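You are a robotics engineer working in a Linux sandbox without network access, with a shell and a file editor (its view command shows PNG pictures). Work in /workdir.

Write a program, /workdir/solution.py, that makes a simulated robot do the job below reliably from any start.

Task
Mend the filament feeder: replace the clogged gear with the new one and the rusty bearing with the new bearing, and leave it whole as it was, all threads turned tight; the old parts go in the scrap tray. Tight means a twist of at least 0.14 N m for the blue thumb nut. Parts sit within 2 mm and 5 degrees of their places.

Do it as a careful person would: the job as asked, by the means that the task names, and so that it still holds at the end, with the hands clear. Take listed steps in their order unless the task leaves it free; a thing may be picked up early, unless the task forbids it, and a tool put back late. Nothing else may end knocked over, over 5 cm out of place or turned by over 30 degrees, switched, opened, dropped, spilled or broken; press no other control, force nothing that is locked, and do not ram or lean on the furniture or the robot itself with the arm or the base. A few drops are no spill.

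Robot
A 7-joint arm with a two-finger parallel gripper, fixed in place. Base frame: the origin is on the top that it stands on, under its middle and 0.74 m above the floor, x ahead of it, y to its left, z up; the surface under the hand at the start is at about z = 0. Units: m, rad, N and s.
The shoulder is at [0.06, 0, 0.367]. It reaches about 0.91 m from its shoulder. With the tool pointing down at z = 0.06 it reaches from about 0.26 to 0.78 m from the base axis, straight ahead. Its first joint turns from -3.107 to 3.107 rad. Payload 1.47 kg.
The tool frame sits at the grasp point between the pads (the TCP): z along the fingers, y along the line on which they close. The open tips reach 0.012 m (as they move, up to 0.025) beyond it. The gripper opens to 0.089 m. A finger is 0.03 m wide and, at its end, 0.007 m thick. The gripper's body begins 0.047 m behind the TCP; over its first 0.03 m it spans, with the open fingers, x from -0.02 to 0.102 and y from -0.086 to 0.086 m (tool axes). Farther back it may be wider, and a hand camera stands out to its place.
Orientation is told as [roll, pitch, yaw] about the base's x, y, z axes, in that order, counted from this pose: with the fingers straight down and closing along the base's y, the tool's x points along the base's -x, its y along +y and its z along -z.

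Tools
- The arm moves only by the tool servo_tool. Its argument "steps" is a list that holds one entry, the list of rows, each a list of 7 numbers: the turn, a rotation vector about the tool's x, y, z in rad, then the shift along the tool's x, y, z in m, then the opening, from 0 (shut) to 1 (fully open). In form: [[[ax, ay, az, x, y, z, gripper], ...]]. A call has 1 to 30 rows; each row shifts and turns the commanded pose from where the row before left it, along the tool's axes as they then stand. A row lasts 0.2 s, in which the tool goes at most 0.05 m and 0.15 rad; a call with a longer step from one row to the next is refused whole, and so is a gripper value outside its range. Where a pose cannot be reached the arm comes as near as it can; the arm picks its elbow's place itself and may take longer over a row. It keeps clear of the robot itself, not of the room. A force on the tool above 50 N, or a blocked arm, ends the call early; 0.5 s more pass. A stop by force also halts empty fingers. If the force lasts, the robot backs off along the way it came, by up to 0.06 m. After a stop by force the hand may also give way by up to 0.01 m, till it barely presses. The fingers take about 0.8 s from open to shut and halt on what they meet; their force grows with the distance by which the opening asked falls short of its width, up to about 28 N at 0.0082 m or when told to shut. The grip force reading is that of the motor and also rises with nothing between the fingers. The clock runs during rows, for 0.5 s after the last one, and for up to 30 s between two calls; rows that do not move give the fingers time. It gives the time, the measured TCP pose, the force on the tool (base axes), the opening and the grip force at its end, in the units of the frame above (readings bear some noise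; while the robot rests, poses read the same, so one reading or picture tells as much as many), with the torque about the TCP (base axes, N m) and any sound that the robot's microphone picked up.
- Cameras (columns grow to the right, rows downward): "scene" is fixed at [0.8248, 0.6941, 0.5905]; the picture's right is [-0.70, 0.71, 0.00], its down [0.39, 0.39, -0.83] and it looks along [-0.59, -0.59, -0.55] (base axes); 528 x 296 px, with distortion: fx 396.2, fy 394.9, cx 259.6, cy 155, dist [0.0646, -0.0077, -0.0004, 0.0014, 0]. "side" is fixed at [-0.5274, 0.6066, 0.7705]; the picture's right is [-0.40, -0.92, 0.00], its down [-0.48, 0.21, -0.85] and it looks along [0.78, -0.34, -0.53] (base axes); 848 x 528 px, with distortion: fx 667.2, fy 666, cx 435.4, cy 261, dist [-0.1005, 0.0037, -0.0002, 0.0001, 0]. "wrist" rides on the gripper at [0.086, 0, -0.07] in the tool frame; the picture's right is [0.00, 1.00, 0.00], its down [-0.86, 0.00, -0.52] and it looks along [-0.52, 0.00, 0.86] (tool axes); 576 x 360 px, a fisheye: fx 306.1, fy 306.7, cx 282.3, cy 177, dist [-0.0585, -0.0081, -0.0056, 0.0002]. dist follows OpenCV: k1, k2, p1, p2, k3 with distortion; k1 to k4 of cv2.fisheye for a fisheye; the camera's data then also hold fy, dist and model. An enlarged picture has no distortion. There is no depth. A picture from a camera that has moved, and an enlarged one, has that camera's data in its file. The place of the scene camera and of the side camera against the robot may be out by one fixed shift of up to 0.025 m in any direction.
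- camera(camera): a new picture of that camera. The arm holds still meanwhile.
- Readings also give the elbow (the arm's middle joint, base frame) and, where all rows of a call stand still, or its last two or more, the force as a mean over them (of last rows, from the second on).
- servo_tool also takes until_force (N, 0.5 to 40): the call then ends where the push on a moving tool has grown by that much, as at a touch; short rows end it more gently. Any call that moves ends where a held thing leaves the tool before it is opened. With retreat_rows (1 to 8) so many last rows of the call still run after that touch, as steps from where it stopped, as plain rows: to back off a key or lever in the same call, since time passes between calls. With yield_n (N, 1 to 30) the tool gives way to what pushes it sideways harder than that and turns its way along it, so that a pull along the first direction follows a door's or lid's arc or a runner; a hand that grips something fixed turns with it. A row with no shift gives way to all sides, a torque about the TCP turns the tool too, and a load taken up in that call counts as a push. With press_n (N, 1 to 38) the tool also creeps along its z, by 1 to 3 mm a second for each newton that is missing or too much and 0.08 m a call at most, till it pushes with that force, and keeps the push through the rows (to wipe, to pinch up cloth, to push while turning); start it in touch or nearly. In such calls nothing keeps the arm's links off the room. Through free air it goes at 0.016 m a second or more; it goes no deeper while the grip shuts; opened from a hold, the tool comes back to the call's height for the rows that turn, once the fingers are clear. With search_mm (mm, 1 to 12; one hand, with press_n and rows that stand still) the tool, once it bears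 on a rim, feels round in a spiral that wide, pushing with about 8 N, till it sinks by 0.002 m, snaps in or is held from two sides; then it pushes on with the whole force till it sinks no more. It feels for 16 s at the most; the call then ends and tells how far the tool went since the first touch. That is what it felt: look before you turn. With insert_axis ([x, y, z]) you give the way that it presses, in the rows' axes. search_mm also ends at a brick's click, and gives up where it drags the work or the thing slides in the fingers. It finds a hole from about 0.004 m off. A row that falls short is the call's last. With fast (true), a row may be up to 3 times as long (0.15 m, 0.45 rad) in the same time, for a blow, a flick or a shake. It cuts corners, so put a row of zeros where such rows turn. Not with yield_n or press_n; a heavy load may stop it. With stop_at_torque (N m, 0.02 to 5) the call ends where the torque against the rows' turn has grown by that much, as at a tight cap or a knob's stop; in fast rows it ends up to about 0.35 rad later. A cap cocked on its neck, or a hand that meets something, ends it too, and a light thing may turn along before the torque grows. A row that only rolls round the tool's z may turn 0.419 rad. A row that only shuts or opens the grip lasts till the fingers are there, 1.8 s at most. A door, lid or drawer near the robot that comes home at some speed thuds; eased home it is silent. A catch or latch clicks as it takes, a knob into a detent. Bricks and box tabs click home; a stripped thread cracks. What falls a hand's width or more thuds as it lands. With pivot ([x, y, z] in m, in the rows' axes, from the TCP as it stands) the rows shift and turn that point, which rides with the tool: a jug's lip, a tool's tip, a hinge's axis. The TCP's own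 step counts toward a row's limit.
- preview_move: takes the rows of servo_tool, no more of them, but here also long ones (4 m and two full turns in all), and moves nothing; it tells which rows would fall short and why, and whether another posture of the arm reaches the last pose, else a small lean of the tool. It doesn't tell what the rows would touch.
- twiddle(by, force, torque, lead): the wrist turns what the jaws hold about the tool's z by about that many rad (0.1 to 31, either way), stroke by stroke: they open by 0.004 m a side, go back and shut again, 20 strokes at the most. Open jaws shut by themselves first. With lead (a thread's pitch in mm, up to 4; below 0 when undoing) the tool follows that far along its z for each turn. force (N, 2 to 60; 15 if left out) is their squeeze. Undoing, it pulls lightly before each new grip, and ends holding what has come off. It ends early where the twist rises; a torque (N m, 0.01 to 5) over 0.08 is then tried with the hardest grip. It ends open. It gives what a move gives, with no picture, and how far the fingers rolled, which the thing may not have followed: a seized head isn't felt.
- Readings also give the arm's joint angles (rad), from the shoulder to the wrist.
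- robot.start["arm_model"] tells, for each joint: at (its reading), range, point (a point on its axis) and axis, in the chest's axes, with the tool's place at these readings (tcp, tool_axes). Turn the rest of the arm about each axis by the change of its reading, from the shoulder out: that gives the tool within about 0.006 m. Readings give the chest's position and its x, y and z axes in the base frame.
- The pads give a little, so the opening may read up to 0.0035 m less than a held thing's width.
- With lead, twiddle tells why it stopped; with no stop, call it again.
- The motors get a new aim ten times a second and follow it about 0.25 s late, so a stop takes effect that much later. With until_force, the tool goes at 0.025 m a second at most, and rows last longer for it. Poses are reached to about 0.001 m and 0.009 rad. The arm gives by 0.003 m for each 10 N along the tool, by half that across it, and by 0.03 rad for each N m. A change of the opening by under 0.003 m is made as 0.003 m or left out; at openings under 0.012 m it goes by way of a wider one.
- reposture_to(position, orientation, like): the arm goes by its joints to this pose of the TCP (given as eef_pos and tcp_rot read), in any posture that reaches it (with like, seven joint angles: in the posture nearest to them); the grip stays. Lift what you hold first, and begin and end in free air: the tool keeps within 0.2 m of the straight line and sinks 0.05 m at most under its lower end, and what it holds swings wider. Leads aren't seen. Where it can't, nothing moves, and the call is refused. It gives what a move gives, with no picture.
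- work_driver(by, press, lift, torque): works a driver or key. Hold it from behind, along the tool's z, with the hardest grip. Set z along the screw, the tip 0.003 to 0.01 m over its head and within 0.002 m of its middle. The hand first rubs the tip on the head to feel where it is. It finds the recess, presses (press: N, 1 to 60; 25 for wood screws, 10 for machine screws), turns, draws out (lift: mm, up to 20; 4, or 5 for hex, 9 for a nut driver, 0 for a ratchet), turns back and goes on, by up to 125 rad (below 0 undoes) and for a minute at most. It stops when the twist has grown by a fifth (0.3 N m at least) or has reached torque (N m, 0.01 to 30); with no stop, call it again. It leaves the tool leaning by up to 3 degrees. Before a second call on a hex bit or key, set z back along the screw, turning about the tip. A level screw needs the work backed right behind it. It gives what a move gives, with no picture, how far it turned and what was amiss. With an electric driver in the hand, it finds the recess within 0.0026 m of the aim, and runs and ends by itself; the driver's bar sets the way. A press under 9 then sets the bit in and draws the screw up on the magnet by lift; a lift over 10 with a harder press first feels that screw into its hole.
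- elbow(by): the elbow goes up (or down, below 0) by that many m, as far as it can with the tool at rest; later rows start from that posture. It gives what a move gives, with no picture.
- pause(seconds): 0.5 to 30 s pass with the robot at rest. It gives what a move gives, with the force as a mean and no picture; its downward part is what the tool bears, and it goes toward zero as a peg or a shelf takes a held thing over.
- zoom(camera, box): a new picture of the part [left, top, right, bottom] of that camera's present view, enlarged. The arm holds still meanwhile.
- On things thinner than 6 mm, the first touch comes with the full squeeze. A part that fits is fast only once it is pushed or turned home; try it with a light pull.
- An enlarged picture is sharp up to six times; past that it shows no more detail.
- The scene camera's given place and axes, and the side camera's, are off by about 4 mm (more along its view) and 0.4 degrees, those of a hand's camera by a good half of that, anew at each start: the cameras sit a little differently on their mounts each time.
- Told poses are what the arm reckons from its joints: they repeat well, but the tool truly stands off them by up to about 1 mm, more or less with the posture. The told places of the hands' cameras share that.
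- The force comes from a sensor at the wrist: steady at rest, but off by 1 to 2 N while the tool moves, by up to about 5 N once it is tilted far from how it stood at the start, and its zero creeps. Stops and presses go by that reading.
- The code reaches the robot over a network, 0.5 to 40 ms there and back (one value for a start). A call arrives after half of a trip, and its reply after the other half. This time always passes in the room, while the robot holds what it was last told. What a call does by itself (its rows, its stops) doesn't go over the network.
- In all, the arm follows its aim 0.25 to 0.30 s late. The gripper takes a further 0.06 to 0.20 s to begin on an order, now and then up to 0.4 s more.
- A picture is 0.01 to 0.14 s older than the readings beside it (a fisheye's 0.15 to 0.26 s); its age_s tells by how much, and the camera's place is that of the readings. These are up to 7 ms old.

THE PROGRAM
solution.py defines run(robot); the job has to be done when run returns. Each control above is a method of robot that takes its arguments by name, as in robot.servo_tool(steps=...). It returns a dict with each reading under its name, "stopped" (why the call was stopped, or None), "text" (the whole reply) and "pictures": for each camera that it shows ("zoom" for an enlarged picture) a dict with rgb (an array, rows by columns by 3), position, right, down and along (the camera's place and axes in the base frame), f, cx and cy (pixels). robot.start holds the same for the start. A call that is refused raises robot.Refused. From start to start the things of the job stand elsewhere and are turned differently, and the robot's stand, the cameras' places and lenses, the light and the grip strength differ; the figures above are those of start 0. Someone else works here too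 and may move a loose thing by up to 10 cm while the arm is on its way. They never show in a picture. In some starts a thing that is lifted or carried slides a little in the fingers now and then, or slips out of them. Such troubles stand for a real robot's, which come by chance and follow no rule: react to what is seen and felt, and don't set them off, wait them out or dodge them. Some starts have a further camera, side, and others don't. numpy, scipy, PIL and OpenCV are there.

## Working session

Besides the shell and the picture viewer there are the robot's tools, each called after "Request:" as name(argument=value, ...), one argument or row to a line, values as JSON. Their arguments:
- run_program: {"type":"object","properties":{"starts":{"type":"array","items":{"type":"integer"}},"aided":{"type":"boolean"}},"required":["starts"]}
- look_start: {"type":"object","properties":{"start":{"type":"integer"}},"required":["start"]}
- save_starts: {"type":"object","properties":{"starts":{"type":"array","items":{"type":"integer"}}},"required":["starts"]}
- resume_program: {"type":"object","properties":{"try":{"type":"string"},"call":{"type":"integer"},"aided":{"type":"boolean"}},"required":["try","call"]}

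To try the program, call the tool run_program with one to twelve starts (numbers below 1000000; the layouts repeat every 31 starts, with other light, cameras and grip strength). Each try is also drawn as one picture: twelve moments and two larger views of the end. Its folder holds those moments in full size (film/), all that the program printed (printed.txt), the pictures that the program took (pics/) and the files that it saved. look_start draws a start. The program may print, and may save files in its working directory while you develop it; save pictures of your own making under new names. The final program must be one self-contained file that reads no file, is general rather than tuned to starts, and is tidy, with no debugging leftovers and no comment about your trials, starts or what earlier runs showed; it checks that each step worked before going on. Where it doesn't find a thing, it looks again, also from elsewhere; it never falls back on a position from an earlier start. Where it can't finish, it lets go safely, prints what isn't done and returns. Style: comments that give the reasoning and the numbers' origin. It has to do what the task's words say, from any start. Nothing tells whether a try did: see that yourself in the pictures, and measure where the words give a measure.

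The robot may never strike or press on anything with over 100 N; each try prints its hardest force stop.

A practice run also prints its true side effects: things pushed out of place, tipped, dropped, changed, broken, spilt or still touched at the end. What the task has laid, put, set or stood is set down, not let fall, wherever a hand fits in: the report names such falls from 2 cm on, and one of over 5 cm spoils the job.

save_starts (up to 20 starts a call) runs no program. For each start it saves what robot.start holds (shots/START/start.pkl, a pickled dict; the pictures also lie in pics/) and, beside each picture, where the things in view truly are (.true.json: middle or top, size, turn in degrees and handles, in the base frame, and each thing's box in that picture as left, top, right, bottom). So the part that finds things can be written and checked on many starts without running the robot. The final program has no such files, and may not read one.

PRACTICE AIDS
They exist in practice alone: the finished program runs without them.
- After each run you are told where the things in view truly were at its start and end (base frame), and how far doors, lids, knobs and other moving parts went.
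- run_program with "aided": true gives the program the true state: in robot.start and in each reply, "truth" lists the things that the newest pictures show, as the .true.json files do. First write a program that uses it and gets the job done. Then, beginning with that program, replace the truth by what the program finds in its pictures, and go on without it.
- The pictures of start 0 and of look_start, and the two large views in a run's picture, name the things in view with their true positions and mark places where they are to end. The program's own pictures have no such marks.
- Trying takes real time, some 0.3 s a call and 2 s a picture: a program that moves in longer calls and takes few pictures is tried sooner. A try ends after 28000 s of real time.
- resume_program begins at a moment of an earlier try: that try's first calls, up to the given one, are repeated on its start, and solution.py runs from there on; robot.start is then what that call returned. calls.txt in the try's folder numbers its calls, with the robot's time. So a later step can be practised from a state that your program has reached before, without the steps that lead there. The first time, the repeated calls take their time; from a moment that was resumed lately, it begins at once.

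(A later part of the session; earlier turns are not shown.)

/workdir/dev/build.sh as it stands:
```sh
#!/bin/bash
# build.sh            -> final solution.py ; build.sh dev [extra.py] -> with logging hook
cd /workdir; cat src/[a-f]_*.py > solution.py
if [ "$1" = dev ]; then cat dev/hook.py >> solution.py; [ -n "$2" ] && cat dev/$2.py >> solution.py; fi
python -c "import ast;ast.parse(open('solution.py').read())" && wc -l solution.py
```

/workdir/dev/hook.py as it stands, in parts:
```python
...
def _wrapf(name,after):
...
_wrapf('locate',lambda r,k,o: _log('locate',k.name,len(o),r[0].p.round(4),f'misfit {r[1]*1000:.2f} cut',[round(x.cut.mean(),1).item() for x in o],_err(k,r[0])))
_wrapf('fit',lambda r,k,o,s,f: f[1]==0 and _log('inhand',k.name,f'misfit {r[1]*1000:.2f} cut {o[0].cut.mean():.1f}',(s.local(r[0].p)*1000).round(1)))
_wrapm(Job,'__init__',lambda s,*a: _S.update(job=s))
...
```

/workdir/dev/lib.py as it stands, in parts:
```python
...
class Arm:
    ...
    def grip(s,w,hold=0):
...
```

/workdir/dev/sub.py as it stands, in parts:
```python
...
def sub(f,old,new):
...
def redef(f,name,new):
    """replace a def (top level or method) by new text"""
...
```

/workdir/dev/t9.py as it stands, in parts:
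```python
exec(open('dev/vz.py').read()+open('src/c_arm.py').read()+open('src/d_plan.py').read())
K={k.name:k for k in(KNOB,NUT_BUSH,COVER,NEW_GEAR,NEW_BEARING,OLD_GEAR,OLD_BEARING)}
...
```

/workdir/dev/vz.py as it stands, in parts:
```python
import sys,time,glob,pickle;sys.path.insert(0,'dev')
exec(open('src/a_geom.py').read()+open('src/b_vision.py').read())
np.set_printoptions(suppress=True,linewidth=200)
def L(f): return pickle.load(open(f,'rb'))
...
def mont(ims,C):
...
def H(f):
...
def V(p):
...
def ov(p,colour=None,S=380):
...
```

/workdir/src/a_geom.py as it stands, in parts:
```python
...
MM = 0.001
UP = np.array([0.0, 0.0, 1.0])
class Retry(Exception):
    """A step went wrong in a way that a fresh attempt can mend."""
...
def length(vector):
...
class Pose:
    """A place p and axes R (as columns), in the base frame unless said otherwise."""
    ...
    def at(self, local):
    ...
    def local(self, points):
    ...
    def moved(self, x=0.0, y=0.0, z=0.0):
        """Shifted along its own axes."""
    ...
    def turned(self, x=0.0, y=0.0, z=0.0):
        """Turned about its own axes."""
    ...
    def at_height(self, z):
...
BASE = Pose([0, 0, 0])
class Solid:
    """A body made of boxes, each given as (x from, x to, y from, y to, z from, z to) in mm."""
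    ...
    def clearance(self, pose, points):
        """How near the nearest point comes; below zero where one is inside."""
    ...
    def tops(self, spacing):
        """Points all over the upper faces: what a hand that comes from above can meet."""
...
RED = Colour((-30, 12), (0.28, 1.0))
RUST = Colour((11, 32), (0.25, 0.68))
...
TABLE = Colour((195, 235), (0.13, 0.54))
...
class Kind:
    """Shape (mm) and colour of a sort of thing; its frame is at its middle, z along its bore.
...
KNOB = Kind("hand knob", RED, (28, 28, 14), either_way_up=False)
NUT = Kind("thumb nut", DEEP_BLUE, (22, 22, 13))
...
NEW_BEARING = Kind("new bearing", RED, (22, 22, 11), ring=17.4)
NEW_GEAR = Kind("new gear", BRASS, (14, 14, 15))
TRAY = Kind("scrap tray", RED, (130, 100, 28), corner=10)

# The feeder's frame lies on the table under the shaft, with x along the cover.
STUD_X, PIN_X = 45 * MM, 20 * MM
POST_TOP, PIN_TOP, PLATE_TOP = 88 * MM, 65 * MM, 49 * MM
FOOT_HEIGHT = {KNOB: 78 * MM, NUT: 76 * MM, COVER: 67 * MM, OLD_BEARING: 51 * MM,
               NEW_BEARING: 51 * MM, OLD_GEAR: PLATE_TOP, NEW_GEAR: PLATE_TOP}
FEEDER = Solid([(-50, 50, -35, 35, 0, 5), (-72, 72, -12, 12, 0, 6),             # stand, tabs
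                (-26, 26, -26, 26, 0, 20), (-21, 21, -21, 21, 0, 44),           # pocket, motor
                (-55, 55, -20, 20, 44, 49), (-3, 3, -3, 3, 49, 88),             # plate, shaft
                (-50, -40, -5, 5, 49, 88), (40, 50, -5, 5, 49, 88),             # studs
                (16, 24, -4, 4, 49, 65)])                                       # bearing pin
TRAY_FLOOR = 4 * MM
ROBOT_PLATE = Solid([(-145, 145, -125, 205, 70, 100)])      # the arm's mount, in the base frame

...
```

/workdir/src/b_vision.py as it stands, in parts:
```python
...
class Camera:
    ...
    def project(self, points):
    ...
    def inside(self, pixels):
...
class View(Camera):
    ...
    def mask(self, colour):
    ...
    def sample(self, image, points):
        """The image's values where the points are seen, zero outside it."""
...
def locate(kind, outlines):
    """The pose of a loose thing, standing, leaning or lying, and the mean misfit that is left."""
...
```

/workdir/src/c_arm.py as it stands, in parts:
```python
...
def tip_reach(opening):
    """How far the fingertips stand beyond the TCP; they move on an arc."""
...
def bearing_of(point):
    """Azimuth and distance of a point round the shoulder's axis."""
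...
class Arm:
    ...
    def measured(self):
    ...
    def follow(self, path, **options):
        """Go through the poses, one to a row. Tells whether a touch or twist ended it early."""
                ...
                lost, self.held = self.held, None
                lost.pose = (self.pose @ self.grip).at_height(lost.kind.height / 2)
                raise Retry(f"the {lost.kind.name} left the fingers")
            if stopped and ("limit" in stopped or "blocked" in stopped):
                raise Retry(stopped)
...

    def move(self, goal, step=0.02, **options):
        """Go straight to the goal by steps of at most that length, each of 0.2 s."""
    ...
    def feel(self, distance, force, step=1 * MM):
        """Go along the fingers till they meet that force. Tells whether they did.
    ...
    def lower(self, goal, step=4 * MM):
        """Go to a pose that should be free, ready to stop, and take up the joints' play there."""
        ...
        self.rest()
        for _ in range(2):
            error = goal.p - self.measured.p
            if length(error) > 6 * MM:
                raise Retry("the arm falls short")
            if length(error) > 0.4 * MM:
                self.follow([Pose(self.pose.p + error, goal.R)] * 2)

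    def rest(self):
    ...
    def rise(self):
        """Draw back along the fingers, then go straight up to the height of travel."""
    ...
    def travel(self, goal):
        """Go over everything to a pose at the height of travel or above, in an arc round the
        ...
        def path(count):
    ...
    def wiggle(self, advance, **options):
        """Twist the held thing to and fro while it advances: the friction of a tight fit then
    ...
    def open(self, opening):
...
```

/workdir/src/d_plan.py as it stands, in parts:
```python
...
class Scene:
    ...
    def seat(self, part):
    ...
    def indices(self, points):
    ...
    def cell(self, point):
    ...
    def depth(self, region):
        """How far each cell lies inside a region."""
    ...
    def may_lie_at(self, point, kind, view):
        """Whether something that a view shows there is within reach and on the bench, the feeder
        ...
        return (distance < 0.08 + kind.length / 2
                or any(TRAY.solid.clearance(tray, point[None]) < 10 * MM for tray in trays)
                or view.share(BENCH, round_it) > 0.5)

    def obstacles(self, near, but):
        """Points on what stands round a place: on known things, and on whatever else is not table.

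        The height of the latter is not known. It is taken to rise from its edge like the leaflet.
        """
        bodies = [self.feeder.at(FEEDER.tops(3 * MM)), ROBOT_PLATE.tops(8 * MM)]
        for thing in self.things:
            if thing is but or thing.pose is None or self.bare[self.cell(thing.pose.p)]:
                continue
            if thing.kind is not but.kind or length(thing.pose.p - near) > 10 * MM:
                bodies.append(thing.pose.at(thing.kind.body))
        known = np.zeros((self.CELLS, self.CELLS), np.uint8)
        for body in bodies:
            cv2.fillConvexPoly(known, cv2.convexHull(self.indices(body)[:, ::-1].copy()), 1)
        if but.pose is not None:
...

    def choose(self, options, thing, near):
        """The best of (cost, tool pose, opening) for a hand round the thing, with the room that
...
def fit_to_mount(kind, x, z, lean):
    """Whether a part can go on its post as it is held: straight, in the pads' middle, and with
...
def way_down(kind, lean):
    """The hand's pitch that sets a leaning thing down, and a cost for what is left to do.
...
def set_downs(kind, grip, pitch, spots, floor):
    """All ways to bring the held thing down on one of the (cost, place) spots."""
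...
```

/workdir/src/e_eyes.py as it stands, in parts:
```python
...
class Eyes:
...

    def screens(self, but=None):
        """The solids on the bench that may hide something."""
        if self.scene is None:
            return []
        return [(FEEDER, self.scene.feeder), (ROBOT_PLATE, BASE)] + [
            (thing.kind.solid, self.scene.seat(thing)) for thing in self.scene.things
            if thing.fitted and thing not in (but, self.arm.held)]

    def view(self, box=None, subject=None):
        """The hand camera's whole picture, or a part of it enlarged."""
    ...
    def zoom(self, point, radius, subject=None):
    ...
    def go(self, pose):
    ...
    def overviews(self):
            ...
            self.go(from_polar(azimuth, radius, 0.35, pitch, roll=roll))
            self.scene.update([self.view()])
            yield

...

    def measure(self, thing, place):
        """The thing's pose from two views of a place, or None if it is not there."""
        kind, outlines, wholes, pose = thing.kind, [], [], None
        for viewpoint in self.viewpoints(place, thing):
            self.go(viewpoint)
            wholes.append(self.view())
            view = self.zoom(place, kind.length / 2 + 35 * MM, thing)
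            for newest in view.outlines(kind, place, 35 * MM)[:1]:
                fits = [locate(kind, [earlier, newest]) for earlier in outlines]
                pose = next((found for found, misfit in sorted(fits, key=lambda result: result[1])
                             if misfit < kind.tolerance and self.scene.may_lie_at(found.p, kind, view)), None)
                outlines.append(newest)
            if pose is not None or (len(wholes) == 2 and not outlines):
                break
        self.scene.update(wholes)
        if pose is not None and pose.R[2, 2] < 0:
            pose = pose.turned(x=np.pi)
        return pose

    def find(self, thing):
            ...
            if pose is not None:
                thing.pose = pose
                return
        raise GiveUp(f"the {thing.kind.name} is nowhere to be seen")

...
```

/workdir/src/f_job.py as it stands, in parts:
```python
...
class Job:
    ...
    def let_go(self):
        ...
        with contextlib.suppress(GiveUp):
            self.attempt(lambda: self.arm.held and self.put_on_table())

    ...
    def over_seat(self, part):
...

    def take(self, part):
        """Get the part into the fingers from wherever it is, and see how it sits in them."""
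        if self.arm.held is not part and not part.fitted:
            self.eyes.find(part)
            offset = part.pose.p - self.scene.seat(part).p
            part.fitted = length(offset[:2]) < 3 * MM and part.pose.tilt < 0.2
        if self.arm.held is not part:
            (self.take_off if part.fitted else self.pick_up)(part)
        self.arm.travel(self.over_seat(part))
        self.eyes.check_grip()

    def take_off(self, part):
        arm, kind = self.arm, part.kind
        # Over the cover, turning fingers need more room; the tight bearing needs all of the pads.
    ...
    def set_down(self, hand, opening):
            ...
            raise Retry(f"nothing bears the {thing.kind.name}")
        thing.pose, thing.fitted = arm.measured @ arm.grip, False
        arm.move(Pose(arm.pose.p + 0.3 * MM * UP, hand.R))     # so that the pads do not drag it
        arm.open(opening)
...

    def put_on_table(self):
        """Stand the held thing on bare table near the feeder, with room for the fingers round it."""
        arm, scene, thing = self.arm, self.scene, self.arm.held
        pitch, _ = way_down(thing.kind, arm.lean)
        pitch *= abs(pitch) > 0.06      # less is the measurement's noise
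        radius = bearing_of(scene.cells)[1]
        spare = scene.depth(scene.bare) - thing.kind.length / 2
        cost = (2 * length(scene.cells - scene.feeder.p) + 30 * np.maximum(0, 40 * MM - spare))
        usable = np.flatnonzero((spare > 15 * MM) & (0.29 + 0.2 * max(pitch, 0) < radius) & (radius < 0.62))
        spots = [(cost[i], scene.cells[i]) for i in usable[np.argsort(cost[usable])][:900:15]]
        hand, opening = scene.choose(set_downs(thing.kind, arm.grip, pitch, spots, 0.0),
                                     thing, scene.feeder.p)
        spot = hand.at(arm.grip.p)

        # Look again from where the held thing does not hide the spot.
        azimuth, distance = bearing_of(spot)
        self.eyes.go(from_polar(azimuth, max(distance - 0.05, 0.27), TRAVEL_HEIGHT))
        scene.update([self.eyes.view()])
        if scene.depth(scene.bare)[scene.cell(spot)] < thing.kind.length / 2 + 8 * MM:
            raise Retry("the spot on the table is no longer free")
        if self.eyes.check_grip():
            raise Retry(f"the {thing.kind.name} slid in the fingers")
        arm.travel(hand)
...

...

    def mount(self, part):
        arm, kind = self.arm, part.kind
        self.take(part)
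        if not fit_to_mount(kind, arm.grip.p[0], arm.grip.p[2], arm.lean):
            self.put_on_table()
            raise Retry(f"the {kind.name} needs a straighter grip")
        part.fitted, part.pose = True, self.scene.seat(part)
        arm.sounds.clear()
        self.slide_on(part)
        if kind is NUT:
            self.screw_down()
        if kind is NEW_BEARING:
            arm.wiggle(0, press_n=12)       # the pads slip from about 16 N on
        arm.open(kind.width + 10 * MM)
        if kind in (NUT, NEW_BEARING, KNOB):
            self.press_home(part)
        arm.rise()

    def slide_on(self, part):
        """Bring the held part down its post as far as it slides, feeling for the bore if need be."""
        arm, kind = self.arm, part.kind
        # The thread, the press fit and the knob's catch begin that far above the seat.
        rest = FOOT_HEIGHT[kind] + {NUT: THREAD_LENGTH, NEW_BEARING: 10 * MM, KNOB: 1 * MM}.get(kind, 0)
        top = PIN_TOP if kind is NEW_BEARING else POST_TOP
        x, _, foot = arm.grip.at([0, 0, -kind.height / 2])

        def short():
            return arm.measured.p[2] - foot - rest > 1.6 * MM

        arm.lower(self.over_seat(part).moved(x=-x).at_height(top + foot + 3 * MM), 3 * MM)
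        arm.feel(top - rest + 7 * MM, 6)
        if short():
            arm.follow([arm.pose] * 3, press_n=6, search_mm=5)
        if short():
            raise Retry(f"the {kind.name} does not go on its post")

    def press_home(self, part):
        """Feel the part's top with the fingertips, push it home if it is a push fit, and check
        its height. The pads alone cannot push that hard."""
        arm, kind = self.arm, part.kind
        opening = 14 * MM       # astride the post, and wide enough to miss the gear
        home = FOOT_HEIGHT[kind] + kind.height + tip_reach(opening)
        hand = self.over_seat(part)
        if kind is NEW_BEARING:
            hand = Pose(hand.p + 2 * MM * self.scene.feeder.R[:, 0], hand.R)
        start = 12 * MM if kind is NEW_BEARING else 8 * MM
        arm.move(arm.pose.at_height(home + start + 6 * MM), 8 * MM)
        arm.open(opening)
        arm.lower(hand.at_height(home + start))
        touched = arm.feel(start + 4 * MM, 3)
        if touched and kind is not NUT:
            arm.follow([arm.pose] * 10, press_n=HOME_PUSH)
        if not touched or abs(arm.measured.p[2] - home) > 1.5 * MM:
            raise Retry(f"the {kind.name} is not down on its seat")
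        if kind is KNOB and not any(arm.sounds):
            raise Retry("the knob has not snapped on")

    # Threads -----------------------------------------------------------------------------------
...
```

View /workdir/v/a.png

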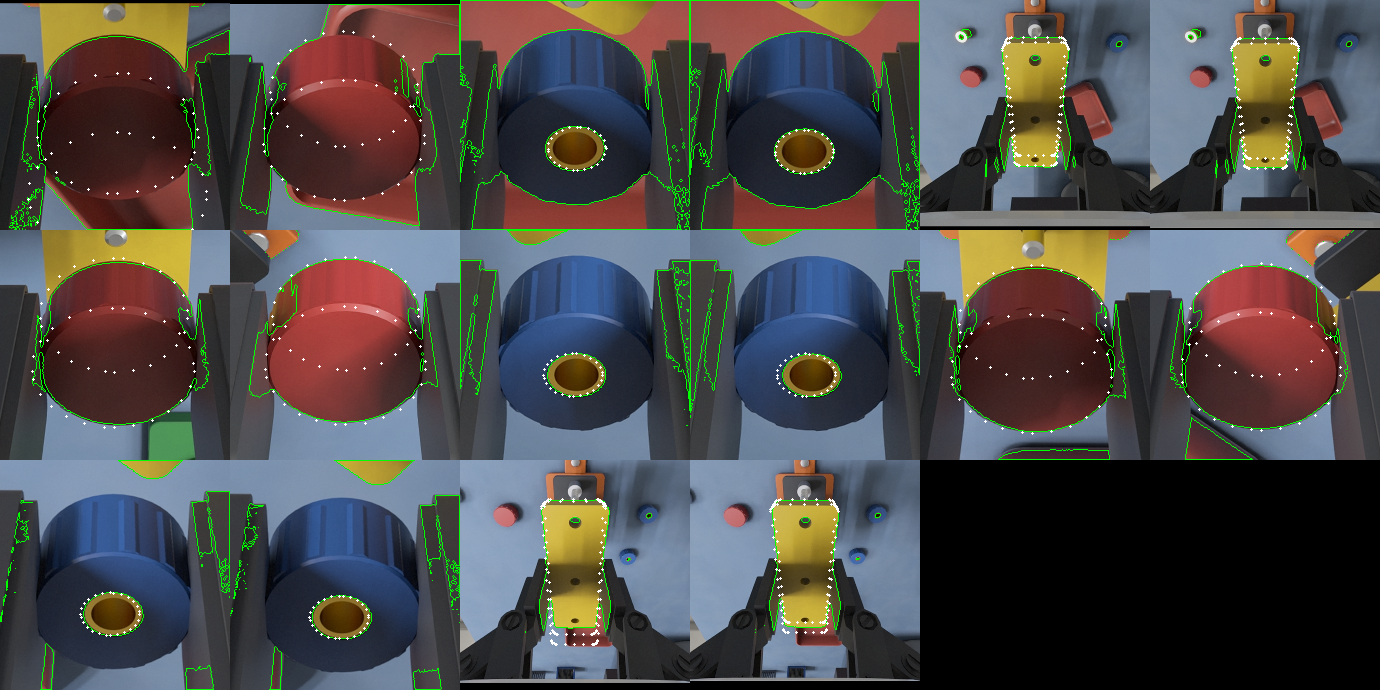

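```bash
cd /workdir && python - <<'EOF'
import sys;sys.path.insert(0,'dev')
from sub import *
# screens with a margin
redef('a_geom.py','hides','''
    def hides(self, pose, eye, points, margin=0.0):
        """For each point, whether the line of sight from the eye passes through or by a box."""
        start = pose.local(eye)
        ray = (pose.local(points) - start)[:, None] + 1e-12
        first, second = (self.low - margin - start) / ray, (self.high + margin - start) / ray
        enter, leave = np.minimum(first, second).max(2), np.maximum(first, second).min(2)
        return ((enter < leave) & (leave > 0) & (enter < 1)).any(1)
''')
sub('a_geom.py','''TRAY = Kind("scrap tray", RED, (130, 100, 28), corner=10)
''','''TRAY = Kind("scrap tray", RED, (130, 100, 28), corner=10)
TRAY.solid = Solid([(-65, 65, -50, 50, 0, 3), (-65, 65, -50, -47, 0, 28), (-65, 65, 47, 50, 0, 28),
                    (-65, -62, -50, 50, 0, 28), (62, 65, -50, 50, 0, 28)])     # floor and walls
TRAY_FLOOR = 4 * MM
''')
sub('a_geom.py','''TRAY_FLOOR = 4 * MM
ROBOT''','ROBOT')
redef('b_vision.py','sees','''
    def sees(self, points, margin=0.0):
        seen = self.inside(self.project(points))
        for solid, pose in self.screens:
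            seen &= ~solid.hides(pose, self.pose.p, points, margin)
        return seen
''')
redef('d_plan.py','update','''
    def footprint(self, bodies):
        """The cells under bodies, each given by points on it."""
        covered = np.zeros((self.CELLS, self.CELLS), np.uint8)
        for body in bodies:
            cv2.fillConvexPoly(covered, cv2.convexHull(self.indices(body)[:, ::-1].copy()), 1)
        return covered.ravel() > 0

    def put(self, thing, pose):
        """Note where a loose thing stands."""
        thing.pose, thing.fitted = pose, False
        self.bare &= ~self.footprint([pose.at(thing.kind.body)])

    def update(self, view):
        """Map the table from a view; what it cannot see stays as it was. Looks flatter than 35
        degrees hide too much behind each thing to count."""
        steep = np.flatnonzero(length((self.cells - view.pose.p)[:, :2]) < 1.4 * view.pose.p[2])
        table = ndimage.binary_erosion(view.mask(TABLE), border_value=1)
        self.bare[steep] &= ~view.sees(self.cells[steep], margin=6 * MM)
        self.bare[steep] |= view.sample(table, self.cells[steep])
        # Blue specks, as in the leaflet's print, are not table: ask for 25 square cm in one piece.
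        pieces = ndimage.label(self.bare.reshape(self.CELLS, -1))[0].ravel()
        self.bare &= np.bincount(pieces)[pieces] * self.CELL ** 2 > 0.0025

    def standing(self):
        """The things whose place is known: fitted, or where no view has shown bare table since."""
        return [thing for thing in self.things if thing.fitted or (thing.pose and self.bare[
            self.cell((thing.pose.at(thing.kind.body) + thing.pose.p) / 2)].mean() < 0.5)]
''')
redef('d_plan.py','obstacles','''
    def obstacles(self, near, but):
        """Points on what stands round a place: on known things, and on whatever else is not table.

        The height of the latter is not known. It is taken to rise from its edge like the leaflet.
        """
        bodies = [self.feeder.at(FEEDER.tops(3 * MM)), ROBOT_PLATE.tops(8 * MM)]
        bodies += [thing.pose.at(thing.kind.body) for thing in self.standing()
                   if thing is not but and (thing.kind is not but.kind or length(thing.pose.p - near) > 10 * MM)]
        known = self.footprint(bodies + [but.pose.at(but.kind.body)])
        unknown = ~self.bare & (self.depth(~known) > 10 * MM)
        other = (self.cells + np.outer(15 * MM + 1.5 * self.depth(unknown), UP))[unknown]
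        return [points[length((points - near)[:, :2]) < 0.3] for points in (np.vstack(bodies), other)]
''')
sub('d_plan.py','TRAY.solid.clearance(tray, point[None])','TRAY.solid.clearance(tray, point * [[1, 1, 0]])')
redef('e_eyes.py','screens','''
    def screens(self, but=None):
        """The solids on the bench that may hide something."""
        if self.scene is None:
            return []
        return [(FEEDER, self.scene.feeder), (ROBOT_PLATE, BASE)] + [
            (thing.kind.solid, thing.pose) for thing in self.scene.standing()
            if thing not in (but, self.arm.held)]
''')
sub('e_eyes.py','self.scene.update([self.view()])','self.scene.update(self.view())')
redef('e_eyes.py','measure','''
    def measure(self, thing, place):
        """The thing's pose from two views of a place, or None if it is not there."""
        kind, outlines = thing.kind, []
        for count, viewpoint in enumerate(self.viewpoints(place, thing)):
            if count == 2 and not outlines:
                break
            self.go(viewpoint)
            self.scene.update(self.view())
            view = self.zoom(place, kind.length / 2 + 35 * MM, thing)
            for newest in view.outlines(kind, place, 35 * MM)[:1]:
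                fits = [locate(kind, [earlier, newest]) for earlier in outlines]
                for pose, misfit in sorted(fits, key=lambda result: result[1]):
                    if misfit < kind.tolerance and self.scene.may_lie_at(pose.p, kind, view):
                        return pose if pose.R[2, 2] > 0 else pose.turned(x=np.pi)
                outlines.append(newest)
        return None
''')
sub('e_eyes.py','''                thing.pose = pose
''','''                self.scene.put(thing, pose)
''')
redef('e_eyes.py','check_grip','')
redef('f_job.py','take','''
    def take(self, part):
        """Get the part into the fingers from wherever it is."""
        if self.arm.held is part:
            return
        if not part.fitted:
            self.eyes.find(part)
            offset = part.pose.p - self.scene.seat(part).p
            part.fitted = length(offset[:2]) < 3 * MM and part.pose.tilt < 0.2
        (self.take_off if part.fitted else self.pick_up)(part)
        part.fitted = False
        self.arm.rise()
''')
sub('f_job.py','''        thing.pose, thing.fitted = arm.measured @ arm.grip, False
''','''        self.scene.put(thing, arm.measured @ arm.grip)
''')
redef('f_job.py','put_on_table','''
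    def put_on_table(self):
        """Stand the held thing on bare table near the feeder, with room for the fingers round it."""
        arm, scene, thing = self.arm, self.scene, self.arm.held

        def spare():
            scene.update(self.eyes.view())
            return scene.depth(scene.bare) - thing.kind.length / 2

        pitch, _ = way_down(thing.kind, arm.lean)
        arm.rest()
        room, radius = spare(), bearing_of(scene.cells)[1]
        cost = 2 * length(scene.cells - scene.feeder.p) + 30 * np.maximum(0, 40 * MM - room)
        usable = np.flatnonzero((room > 15 * MM) & (0.29 + 0.2 * max(pitch, 0) < radius) & (radius < 0.62))
        spots = [(cost[i], scene.cells[i]) for i in usable[np.argsort(cost[usable])][:900:15]]
        hand, opening = scene.choose(set_downs(thing.kind, arm.grip, pitch, spots, 0.0),
                                     thing, scene.feeder.p)
        arm.travel(hand)
        if spare()[scene.cell(hand.at(arm.grip.p))] < 8 * MM:
            raise Retry("the spot on the table is no longer free")
        self.set_down(hand, opening)
''')
redef('f_job.py','mount','''
    def mount(self, part):
        arm, kind = self.arm, part.kind
        if arm.held:        # after a mishap it may sit anyhow in the fingers: take it anew
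            self.put_on_table()
        self.take(part)
        if not fit_to_mount(kind, arm.grip.p[0], arm.grip.p[2], arm.lean):
            raise Retry(f"the {kind.name} needs a straighter grip")
        arm.sounds.clear()
        self.slide_on(part)
        part.fitted, part.pose = True, self.scene.seat(part)
        if kind is NUT:
            self.screw_down()
        if kind is NEW_BEARING:
            arm.wiggle(0, press_n=12)       # the pads slip from about 16 N on
        arm.open(kind.width + 10 * MM)
        self.press_home(part)
        arm.rise()
''')
redef('f_job.py','slide_on','''
    def slide_on(self, part):
        """Bring the held part down its post as far as it slides, feeling for the bore if need be."""
        arm, kind = self.arm, part.kind
        # The thread, the press fit and the knob's catch begin that far above the seat.
        rest = FOOT_HEIGHT[kind] + {NUT: THREAD_LENGTH, NEW_BEARING: 10 * MM, KNOB: 1 * MM}.get(kind, 0)
        way = (PIN_TOP if kind is NEW_BEARING else POST_TOP) - rest
        x, _, foot = arm.grip.at([0, 0, -kind.height / 2])

        def short():
            """A part that has slid in the fingers stops early too, but not by as much."""
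            return arm.measured.p[2] - foot - rest > min(0.42 * way, 10 * MM)

        hand = self.over_seat(part).moved(x=-x).at_height(rest + way + foot + 3 * MM)
        arm.travel(hand)
        arm.lower(hand, 3 * MM)
        touched = arm.feel(way + 7 * MM, 6)
        if short():
            arm.follow([arm.pose] * 3, press_n=6, search_mm=5)
        if short() or not touched:
            raise Retry(f"the {kind.name} does not go on its post")
''')
redef('f_job.py','press_home','''
    def press_home(self, part):
        """Feel the part's top with the fingertips, push it home if it is a push fit, and check
        its height. The pads alone cannot push that hard."""
        arm, kind = self.arm, part.kind
        opening = min(14 * MM, kind.width - 5 * MM)     # astride the post
        home = FOOT_HEIGHT[kind] + kind.height + tip_reach(opening)
        hand, start = self.over_seat(part), 8 * MM
        if kind is NEW_BEARING:     # it may still stand 10 mm high; keep the fingers off the gear
            hand, start = Pose(hand.p + 2 * MM * self.scene.feeder.R[:, 0], hand.R), 12 * MM
        arm.move(arm.pose.at_height(home + start + 6 * MM), 8 * MM)
        arm.open(opening)
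        arm.lower(hand.at_height(home + start))
        touched = arm.feel(start + 4 * MM, 3)
        if touched and kind in (NEW_BEARING, KNOB):
            arm.follow([arm.pose] * 10, press_n=HOME_PUSH)
        if not touched or abs(arm.measured.p[2] - home) > 1.5 * MM:
            raise Retry(f"the {kind.name} is not down on its seat")
        if kind is KNOB and not any(arm.sounds):
            raise Retry("the knob has not snapped on")
''')
sub('c_arm.py','''                lost.pose = (self.pose @ self.grip).at_height(lost.kind.height / 2)
''','''                lost.pose = (self.pose @ self.grip).at_height(lost.kind.height / 2)
                lost.fitted = False
''')
s=open('dev/hook.py').read()
s='\n'.join(l for l in s.split('\n') if 'check_grip' not in l and "_wrapf('fit'" not in l)
open('dev/hook.py','w').write(s)
EOF
cat > dev/ev.sh <<'EOF'
#!/bin/bash
# ev.sh RUN [pattern] : short event listing
for d in /workdir/runs/$1_*; do echo "== ${d##*/}"; grep -E "${2:-Again|Stopped|mended|CRASH|Error|NONE}" $d/ev.txt | cut -c1-${W:-130} | head -${N:-14}; done
EOF
chmod +x dev/ev.sh; dev/build.sh dev
```

```text
1510 solution.py
```

Request:
run_program(
  starts=[0,11,13],
  aided=true,
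)

```text
start 0: the program ran to its end; ended at 477 s after 339 calls; force stops 0; side effects: none; picture: runs/023_start0/film.png
truly, at the start (base frame, m): new gear middle [0.405, 0.263, 0.008], turned 177.0 degrees; new bearing middle [0.455, 0.369, 0.006], turned -163.0 degrees; feeder cover middle [0.38, 0.175, 0.072], turned 180.0 degrees; blue thumb nut middle [0.425, 0.175, 0.082], turned 180.0 degrees; blue thumb nut middle [0.335, 0.175, 0.082], turned 180.0 degrees; red hand knob middle [0.38, 0.175, 0.085], turned 180.0 degrees; feeder scrap top [0.265, 0.128, 0.004], turned -60.0 degrees; leaflet middle [0.393, -0.111, 0.133], turned -168.0 degrees; scrap tray middle [0.265, 0.128, 0.014], turned -60.0 degrees; spares block middle [0.58, 0.215, 0.006], turned 180.0 degrees
truly, at the end (base frame, m): new gear middle [0.405, 0.263, 0.008], turned 177.0 degrees; new bearing middle [0.455, 0.369, 0.006], turned -163.0 degrees; feeder cover middle [0.24, 0.301, 0.005], turned -120.0 degrees; blue thumb nut middle [0.461, 0.101, 0.007], turned 175.0 degrees; blue thumb nut middle [0.345, 0.266, 0.007], turned -150.0 degrees; red hand knob middle [0.391, 0.086, 0.007], turned -162.0 degrees; clogged gear middle [0.38, 0.175, 0.057], turned 180.0 degrees; rusty bearing middle [0.475, 0.231, 0.006], turned -150.0 degrees; feeder scrap top [0.265, 0.128, 0.004], turned -60.0 degrees; spares block middle [0.58, 0.215, 0.006], turned 180.0 degrees; scrap tray middle [0.265, 0.128, 0.014], turned -60.0 degrees; leaflet middle [0.393, -0.111, 0.133], turned -168.0 degrees

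start 11: the program ran to its end; ended at 455 s after 340 calls; force stops 0; side effects: none; picture: runs/023_start11/film.png
truly, at the start (base frame, m): new gear middle [0.301, 0.2, 0.008], turned 174.0 degrees; new bearing middle [0.414, 0.145, 0.009], turned -132.0 degrees; feeder cover middle [0.35, 0.103, 0.072], turned 45.0 degrees; blue thumb nut middle [0.318, 0.071, 0.082], turned 45.0 degrees; blue thumb nut middle [0.382, 0.134, 0.082], turned 45.0 degrees; red hand knob middle [0.35, 0.103, 0.085], turned 45.0 degrees; feeder scrap top [0.491, 0.286, 0.004], turned 45.0 degrees; scrap tray middle [0.491, 0.286, 0.014], turned 45.0 degrees; spares block middle [0.237, -0.067, 0.006], turned 45.0 degrees; leaflet middle [0.225, 0.412, 0.133], turned 35.0 degrees
truly, at the end (base frame, m): new gear middle [0.301, 0.2, 0.008], turned 174.0 degrees; new bearing middle [0.414, 0.145, 0.009], turned -132.0 degrees; feeder cover middle [0.546, 0.138, 0.005], turned 15.0 degrees; blue thumb nut middle [0.354, -0.002, 0.007], turned 38.0 degrees; blue thumb nut middle [0.455, 0.097, 0.007], turned 57.0 degrees; red hand knob middle [0.417, 0.037, 0.007], turned -7.0 degrees; clogged gear middle [0.35, 0.103, 0.057], turned 45.0 degrees; rusty bearing middle [0.375, 0.207, 0.006], turned 41.0 degrees; feeder scrap top [0.491, 0.286, 0.004], turned 45.0 degrees; scrap tray middle [0.491, 0.286, 0.014], turned 45.0 degrees; leaflet middle [0.225, 0.412, 0.133], turned 35.0 degrees; spares block middle [0.237, -0.067, 0.006], turned 45.0 degrees; pleated filter middle [0.7, 0.417, 0.025], turned 47.0 degrees; filter grille middle [0.774, 0.371, 0.025], turned 48.0 degrees

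start 13: the program ran to its end; ended at 474 s after 344 calls; force stops 0; side effects: none; picture: runs/023_start13/film.png
truly, at the start (base frame, m): new gear middle [0.526, 0.319, 0.008], turned 180.0 degrees; new bearing middle [0.452, 0.433, 0.006], turned 175.0 degrees; feeder cover middle [0.43, 0.275, 0.072], turned -180.0 degrees; blue thumb nut middle [0.475, 0.275, 0.082], turned -180.0 degrees; blue thumb nut middle [0.385, 0.275, 0.082], turned -180.0 degrees; red hand knob middle [0.43, 0.275, 0.085], turned -180.0 degrees; feeder scrap top [0.2, 0.245, 0.004], turned -180.0 degrees; leaflet middle [0.483, 0.004, 0.133], turned -165.0 degrees; scrap tray middle [0.2, 0.245, 0.014], turned -180.0 degrees; spares block middle [0.63, 0.315, 0.006], turned -180.0 degrees
truly, at the end (base frame, m): new gear middle [0.526, 0.319, 0.008], turned 180.0 degrees; new bearing middle [0.452, 0.433, 0.006], turned 175.0 degrees; feeder cover middle [0.279, 0.39, 0.005], turned -120.0 degrees; blue thumb nut middle [0.385, 0.364, 0.007], turned -148.0 degrees; blue thumb nut middle [0.429, 0.184, 0.007], turned -165.0 degrees; red hand knob middle [0.451, 0.366, 0.007], turned -145.0 degrees; clogged gear middle [0.43, 0.275, 0.057], turned -180.0 degrees; rusty bearing middle [0.364, 0.194, 0.006], turned -150.0 degrees; feeder scrap top [0.2, 0.245, 0.004], turned -180.0 degrees; scrap tray middle [0.2, 0.245, 0.014], turned -180.0 degrees; leaflet middle [0.483, 0.004, 0.133], turned -165.0 degrees; spares block middle [0.63, 0.315, 0.006], turned -180.0 degrees; pleated filter middle [-0.04, 0.3, 0.025], turned -178.0 degrees
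```

```bash
cd /workdir && N=5 dev/ev.sh 023; tail -12 runs/023_start13/ev.txt | head -6 | cut -c1-130; grep -c . runs/023_start13/log.txt; grep "zoom<scrap" runs/023_start*/log.txt | head -20 | cut -c1-50 | tr '\n' ' '
```

```text
== 023_start0
[271 407s] Again: the tray is no longer where it was.
[279 414s] Again: the tray is no longer where it was.
[287 422s] Again: the tray is no longer where it was.
[295 429s] Again: the tray is no longer where it was.
[303 436s] Again: the tray is no longer where it was.
== 023_start11
[272 391s] Again: the tray is no longer where it was.
[280 398s] Again: the tray is no longer where it was.
[288 404s] Again: the tray is no longer where it was.
[296 411s] Again: the tray is no longer where it was.
[304 418s] Again: the tray is no longer where it was.
== 023_start13
[48 45s] measure new bearing [0.469 0.089 0.003] NONE
[276 406s] Again: the tray is no longer where it was.
[284 413s] Again: the tray is no longer where it was.
[292 420s] Again: the tray is no longer where it was.
[300 427s] Again: the tray is no longer where it was.
[308 434s] Again: the tray is no longer where it was.
[314 439s] measure scrap tray [0.198 0.244 0.014] tilt 0/0 err [-1.8 -1.3  0. ]
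[314 439s] choose rusty bearing [ 0.292  0.029 -0.    -0.    -0.059] 0.032 0.1s
[316 441s] Again: the tray is no longer where it was.
[322 446s] measure scrap tray [0.198 0.244 0.014] tilt 0/0 err [-1.6 -1.3  0. ]
[322 446s] choose rusty bearing [ 0.292  0.029 -0.    -0.    -0.059] 0.032 0.1s
419
runs/023_start0/log.txt:[271 407s] zoom zoom<scrap runs/023_start0/log.txt:[279 414s] zoom zoom<scrap runs/023_start0/log.txt:[287 422s] zoom zoom<scrap runs/023_start0/log.txt:[295 429s] zoom zoom<scrap runs/023_start0/log.txt:[303 436s] zoom zoom<scrap runs/023_start0/log.txt:[311 443s] zoom zoom<scrap runs/023_start0/log.txt:[319 450s] zoom zoom<scrap runs/023_start0/log.txt:[327 457s] zoom zoom<scrap runs/023_start11/log.txt:[272 391s] zoom zoom<scra runs/023_start11/log.txt:[280 398s] zoom zoom<scra runs/023_start11/log.txt:[288 404s] zoom zoom<scra runs/023_start11/log.txt:[296 411s] zoom zoom<scra runs/023_start11/log.txt:[304 418s] zoom zoom<scra runs/023_start11/log.txt:[312 424s] zoom zoom<scra runs/023_start11/log.txt:[320 431s] zoom zoom<scra runs/023_start11/log.txt:[328 438s] zoom zoom<scra runs/023_start13/log.txt:[276 406s] zoom zoom<scra runs/023_start13/log.txt:[284 413s] zoom zoom<scra runs/023_start13/log.txt:[292 420s] zoom zoom<scra runs/023_start13/log.txt:[300 427s] zoom zoom<scra 
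```

```bash
cd /workdir && python - <<'EOF'
exec(open('dev/vz.py').read())
ims=[ov(H(f'runs/023_start{s}/p{n:04d}.pkl'),RED,250) for s,n in ((0,271),(11,272),(13,276))]
for s in(0,11,13):
    f=[f for f in sorted(glob.glob(f'runs/023_start{s}/p0*.pkl')) if 'find_bearing' in L(f)['who']][0]; ims.append(ov(H(f),RUST,250))
mont(ims,6)
EOF
grep -A12 "find_bearing" runs/023_start13/log.txt | tail -1 >/dev/null; awk '/find_bearing_side/{f=1} f' runs/023_start13/log.txt | grep -v locate | sed -n '9,22p' | cut -c1-190
```

```text
[263 374s] measure scrap tray [0.199 0.244 0.014] tilt 0/0 err [-1.6 -1.4  0. ]
[264 376s] rest<open<take_off 1  p=[0.1983,0.2445,0.1446] r=[0.0,-0.002,-2.693] F=[0.6,0.0,0.5] o=0.034 Mz=-0.02  
[265 379s] travel<take_off<take 10  p=[0.4093,0.2746,0.1442] r=[0.002,-0.002,3.14] F=[0.3,0.1,0.6] o=0.034 Mz=-0.01  
[266 383s] move<lower<take_off 18 {'until_force': 5} p=[0.4089,0.2741,0.0741] r=[0.002,-0.002,3.14] F=[0.5,0.2,0.7] o=0.034 Mz=0.0  
[267 384s] rest<lower<take_off 1  p=[0.4088,0.2741,0.0744] r=[0.002,-0.002,3.14] F=[0.5,0.3,0.7] o=0.034 Mz=0.0  
[268 385s] lower<take_off<take 2  p=[0.4079,0.2747,0.0753] r=[0.002,-0.002,3.14] F=[0.5,0.2,0.6] o=0.034 Mz=-0.01  
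[269 386s] lower<take_off<take 2  p=[0.4097,0.2747,0.0752] r=[0.002,-0.002,3.14] F=[0.5,0.3,0.5] o=0.034 Mz=-0.02  
[270 387s] rest<shut_on<take_off 1  p=[0.4097,0.2751,0.0752] r=[0.002,-0.002,3.131] F=[0.4,1.6,0.5] o=0.0221 Mz=-0.02  
[271 393s] wiggle<take_off<take 30  p=[0.4095,0.2752,0.0832] r=[0.002,-0.004,3.137] F=[1.0,0.3,-2.8] o=0.0221 Mz=0.02  
[272 400s] wiggle<take_off<take 30  p=[0.4095,0.2752,0.0938] r=[0.002,0.002,3.133] F=[0.6,0.1,0.5] o=0.0221 Mz=-0.01  
[273 402s] move<take_off<take 7  p=[0.4101,0.2749,0.114] r=[0.0,0.002,3.133] F=[0.7,0.2,0.4] o=0.0221 Mz=-0.01  
[274 403s] move<rise<take 4  p=[0.4093,0.2747,0.1446] r=[0.0,0.0,3.133] F=[0.4,0.2,0.3] o=0.0221 Mz=-0.01  
[274 403s] choose rusty bearing [ 0.292  0.029 -0.    -0.    -0.06 ] 0.032 0.1s
[275 406s] travel<scrap 10  p=[0.2206,0.2441,0.1451] r=[0.002,0.004,-2.103] F=[0.6,0.3,0.4] o=0.0221 Mz=-0.01  
```

View /workdir/v/a.png

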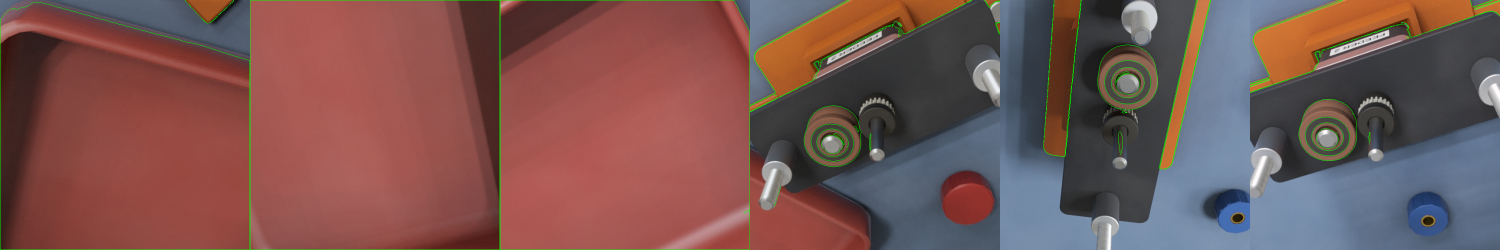

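```bash
cd /workdir && python - <<'EOF'
import sys;sys.path.insert(0,'dev')
from sub import *
sub('a_geom.py','''TRAY.solid = Solid([(-65, 65, -50, 50, 0, 3), (-65, 65, -50, -47, 0, 28), (-65, 65, 47, 50, 0, 28),
                    (-65, -62, -50, 50, 0, 28), (62, 65, -50, 50, 0, 28)])     # floor and walls''',
'''TRAY.solid = Solid([(-65, 65, -50, 50, -14, -11),                                 # floor, walls
                    (-65, 65, -50, -47, -14, 14), (-65, 65, 47, 50, -14, 14),
                    (-65, -62, -50, 50, -14, 14), (62, 65, -50, 50, -14, 14)])''')
sub('c_arm.py','''        for _ in range(2):
            error = goal.p - self.measured.p
            if length(error) > 6 * MM:
                raise Retry("the arm falls short")
            if length(error) > 0.4 * MM:
                self.follow([Pose(self.pose.p + error, goal.R)] * 2)
''','''        for _ in range(4):
            error = goal.p - self.measured.p
            if length(error) > 6 * MM:
                raise Retry("the arm falls short")
            if length(error) > 0.5 * MM:    # a full correction would overshoot
                self.follow([Pose(self.pose.p + 0.6 * error, goal.R)] * 2)
''')
EOF
dev/build.sh dev
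```

```text
1511 solution.py
```

Request:
run_program(
  starts=[0,11,13],
  aided=true,
)

```text
start 0: the program ran to its end; ended at 690 s after 486 calls; force stops 0; side effects: none; picture: runs/024_start0/film.png
truly, at the start (base frame, m): new gear middle [0.405, 0.263, 0.008], turned 177.0 degrees; new bearing middle [0.455, 0.369, 0.006], turned -163.0 degrees; feeder cover middle [0.38, 0.175, 0.072], turned 180.0 degrees; blue thumb nut middle [0.425, 0.175, 0.082], turned 180.0 degrees; blue thumb nut middle [0.335, 0.175, 0.082], turned 180.0 degrees; red hand knob middle [0.38, 0.175, 0.085], turned 180.0 degrees; feeder scrap top [0.265, 0.128, 0.004], turned -60.0 degrees; leaflet middle [0.393, -0.111, 0.133], turned -168.0 degrees; scrap tray middle [0.265, 0.128, 0.014], turned -60.0 degrees; spares block middle [0.58, 0.215, 0.006], turned 180.0 degrees
truly, at the end (base frame, m): new gear middle [0.346, 0.343, 0.008], turned 152.0 degrees; new bearing middle [0.455, 0.369, 0.006], turned -163.0 degrees; feeder cover middle [0.245, 0.306, 0.005], turned -120.0 degrees; blue thumb nut middle [0.461, 0.1, 0.007], turned 174.0 degrees; blue thumb nut middle [0.345, 0.266, 0.007], turned -157.0 degrees; red hand knob middle [0.39, 0.085, 0.007], turned -159.0 degrees; rusty bearing middle [0.273, 0.159, 0.01], turned -135.0 degrees; feeder scrap top [0.265, 0.128, 0.004], turned -60.0 degrees; scrap tray middle [0.265, 0.128, 0.014], turned -60.0 degrees; spares block middle [0.58, 0.215, 0.006], turned 180.0 degrees

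start 11: the program ran to its end; ended at 447 s after 334 calls; force stops 0; side effects: none; picture: runs/024_start11/film.png
truly, at the start (base frame, m): new gear middle [0.301, 0.2, 0.008], turned 174.0 degrees; new bearing middle [0.414, 0.145, 0.009], turned -132.0 degrees; feeder cover middle [0.35, 0.103, 0.072], turned 45.0 degrees; blue thumb nut middle [0.318, 0.071, 0.082], turned 45.0 degrees; blue thumb nut middle [0.382, 0.134, 0.082], turned 45.0 degrees; red hand knob middle [0.35, 0.103, 0.085], turned 45.0 degrees; feeder scrap top [0.491, 0.286, 0.004], turned 45.0 degrees; scrap tray middle [0.491, 0.286, 0.014], turned 45.0 degrees; spares block middle [0.237, -0.067, 0.006], turned 45.0 degrees; leaflet middle [0.225, 0.412, 0.133], turned 35.0 degrees
truly, at the end (base frame, m): new gear middle [0.301, 0.2, 0.008], turned 174.0 degrees; new bearing middle [0.414, 0.145, 0.009], turned -132.0 degrees; feeder cover middle [0.35, 0.103, 0.072], turned 45.0 degrees; blue thumb nut middle [0.455, 0.097, 0.007], turned 68.0 degrees; blue thumb nut middle [0.374, 0.203, 0.007], turned 87.0 degrees; red hand knob middle [0.416, 0.037, 0.007], turned -10.0 degrees; feeder scrap top [0.491, 0.286, 0.004], turned 45.0 degrees; scrap tray middle [0.491, 0.286, 0.014], turned 45.0 degrees; leaflet middle [0.225, 0.412, 0.133], turned 35.0 degrees; spares block middle [0.237, -0.067, 0.006], turned 45.0 degrees; pleated filter middle [0.7, 0.417, 0.025], turned 47.0 degrees

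start 13: the program ran to its end; ended at 491 s after 345 calls; force stops 0; side effects: none; picture: runs/024_start13/film.png
truly, at the start (base frame, m): new gear middle [0.526, 0.319, 0.008], turned 180.0 degrees; new bearing middle [0.452, 0.433, 0.006], turned 175.0 degrees; feeder cover middle [0.43, 0.275, 0.072], turned -180.0 degrees; blue thumb nut middle [0.475, 0.275, 0.082], turned -180.0 degrees; blue thumb nut middle [0.385, 0.275, 0.082], turned -180.0 degrees; red hand knob middle [0.43, 0.275, 0.085], turned -180.0 degrees; feeder scrap top [0.2, 0.245, 0.004], turned -180.0 degrees; leaflet middle [0.483, 0.004, 0.133], turned -165.0 degrees; scrap tray middle [0.2, 0.245, 0.014], turned -180.0 degrees; spares block middle [0.63, 0.315, 0.006], turned -180.0 degrees
truly, at the end (base frame, m): new gear middle [0.526, 0.319, 0.008], turned 180.0 degrees; new bearing middle [0.452, 0.433, 0.006], turned 175.0 degrees; feeder cover middle [0.27, 0.389, 0.005], turned -120.0 degrees; blue thumb nut middle [0.374, 0.359, 0.007], turned 85.0 degrees; blue thumb nut middle [0.43, 0.184, 0.007], turned -172.0 degrees; red hand knob middle [0.45, 0.365, 0.007], turned -144.0 degrees; clogged gear middle [0.177, 0.245, 0.012], turned -120.0 degrees; rusty bearing middle [0.222, 0.244, 0.01], turned -120.0 degrees; feeder scrap top [0.2, 0.245, 0.004], turned 180.0 degrees; scrap tray middle [0.2, 0.245, 0.014], turned 180.0 degrees; pleated filter middle [-0.04, 0.3, 0.025], turned -178.0 degrees; filter grille middle [-0.06, 0.385, 0.025], turned -177.0 degrees; filter fan middle [-0.12, 0.27, 0.025], turned 178.0 degrees; carbon cartridge middle [-0.125, 0.39, 0.025], turned -175.0 degrees; filter grille middle [-0.155, 0.175, 0.025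], turned -176.0 degrees; carbon cartridge middle [-0.19, 0.28, 0.025], turned 177.0 degrees
```

```bash
cd /workdir && N=12 W=110 dev/ev.sh 024
```

```text
== 024_start0
[333 493s] measure new gear [0.454 0.37  0.008] NONE
[349 515s] Again: the new gear is no longer where it was.
[357 523s] measure new gear [0.404 0.264 0.008] NONE
[371 541s] measure new gear [0.449 0.363 0.077] NONE
[386 560s] Again: the new gear is no longer where it was.
[401 580s] Again: the new gear is no longer where it was.
[420 603s] Again: the new gear is no longer where it was.
[437 625s] Again: the new gear is no longer where it was.
[452 644s] Again: the new gear is no longer where it was.
[468 665s] Again: the new gear is no longer where it was.
[485 689s] Again: the new gear is no longer where it was.
[486 690s] Stopped, as it failed 8 times. Not done: fit the new gear; fit the new bearing; fit the cover; fit 
== 024_start11
[221 306s] Again: the thumb nut left the fingers.
[234 322s] Again: the thumb nut is no longer where it was.
[251 342s] Again: the thumb nut is no longer where it was.
[268 364s] Again: the thumb nut is no longer where it was.
[286 385s] Again: the thumb nut is no longer where it was.
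[301 405s] Again: the thumb nut is no longer where it was.
[316 425s] Again: the thumb nut is no longer where it was.
[332 445s] Again: the thumb nut is no longer where it was.
[334 447s] Stopped, as it failed 8 times. Not done: take off the thumb nut; take off the cover; find the rusty
== 024_start13
[335 482s] Again: stopped in row 5: the arm was blocked (forearm on something outside); the commanded pose is 
[336 483s] Again: stopped in row 3: the arm was blocked (forearm on something outside); the commanded pose is 
[337 484s] Again: stopped in row 2: the arm was blocked; the commanded pose is now the measured one.
[339 485s] Again: stopped in row 2: the arm was blocked (forearm on something outside); the commanded pose is 
[341 487s] Again: stopped in row 2: the arm was blocked (forearm on something outside); the commanded pose is 
[342 488s] Again: stopped in row 2: the arm was blocked (forearm on something outside); the commanded pose is 
[344 490s] Again: stopped in row 3: the arm was blocked (forearm on something outside); the commanded pose is 
[345 491s] Again: stopped in row 3: the arm was blocked (forearm on something outside); the commanded pose is 
[345 491s] Stopped, as it failed 8 times. Not done: put the clogged gear in the scrap tray; fit the new gear; 
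```

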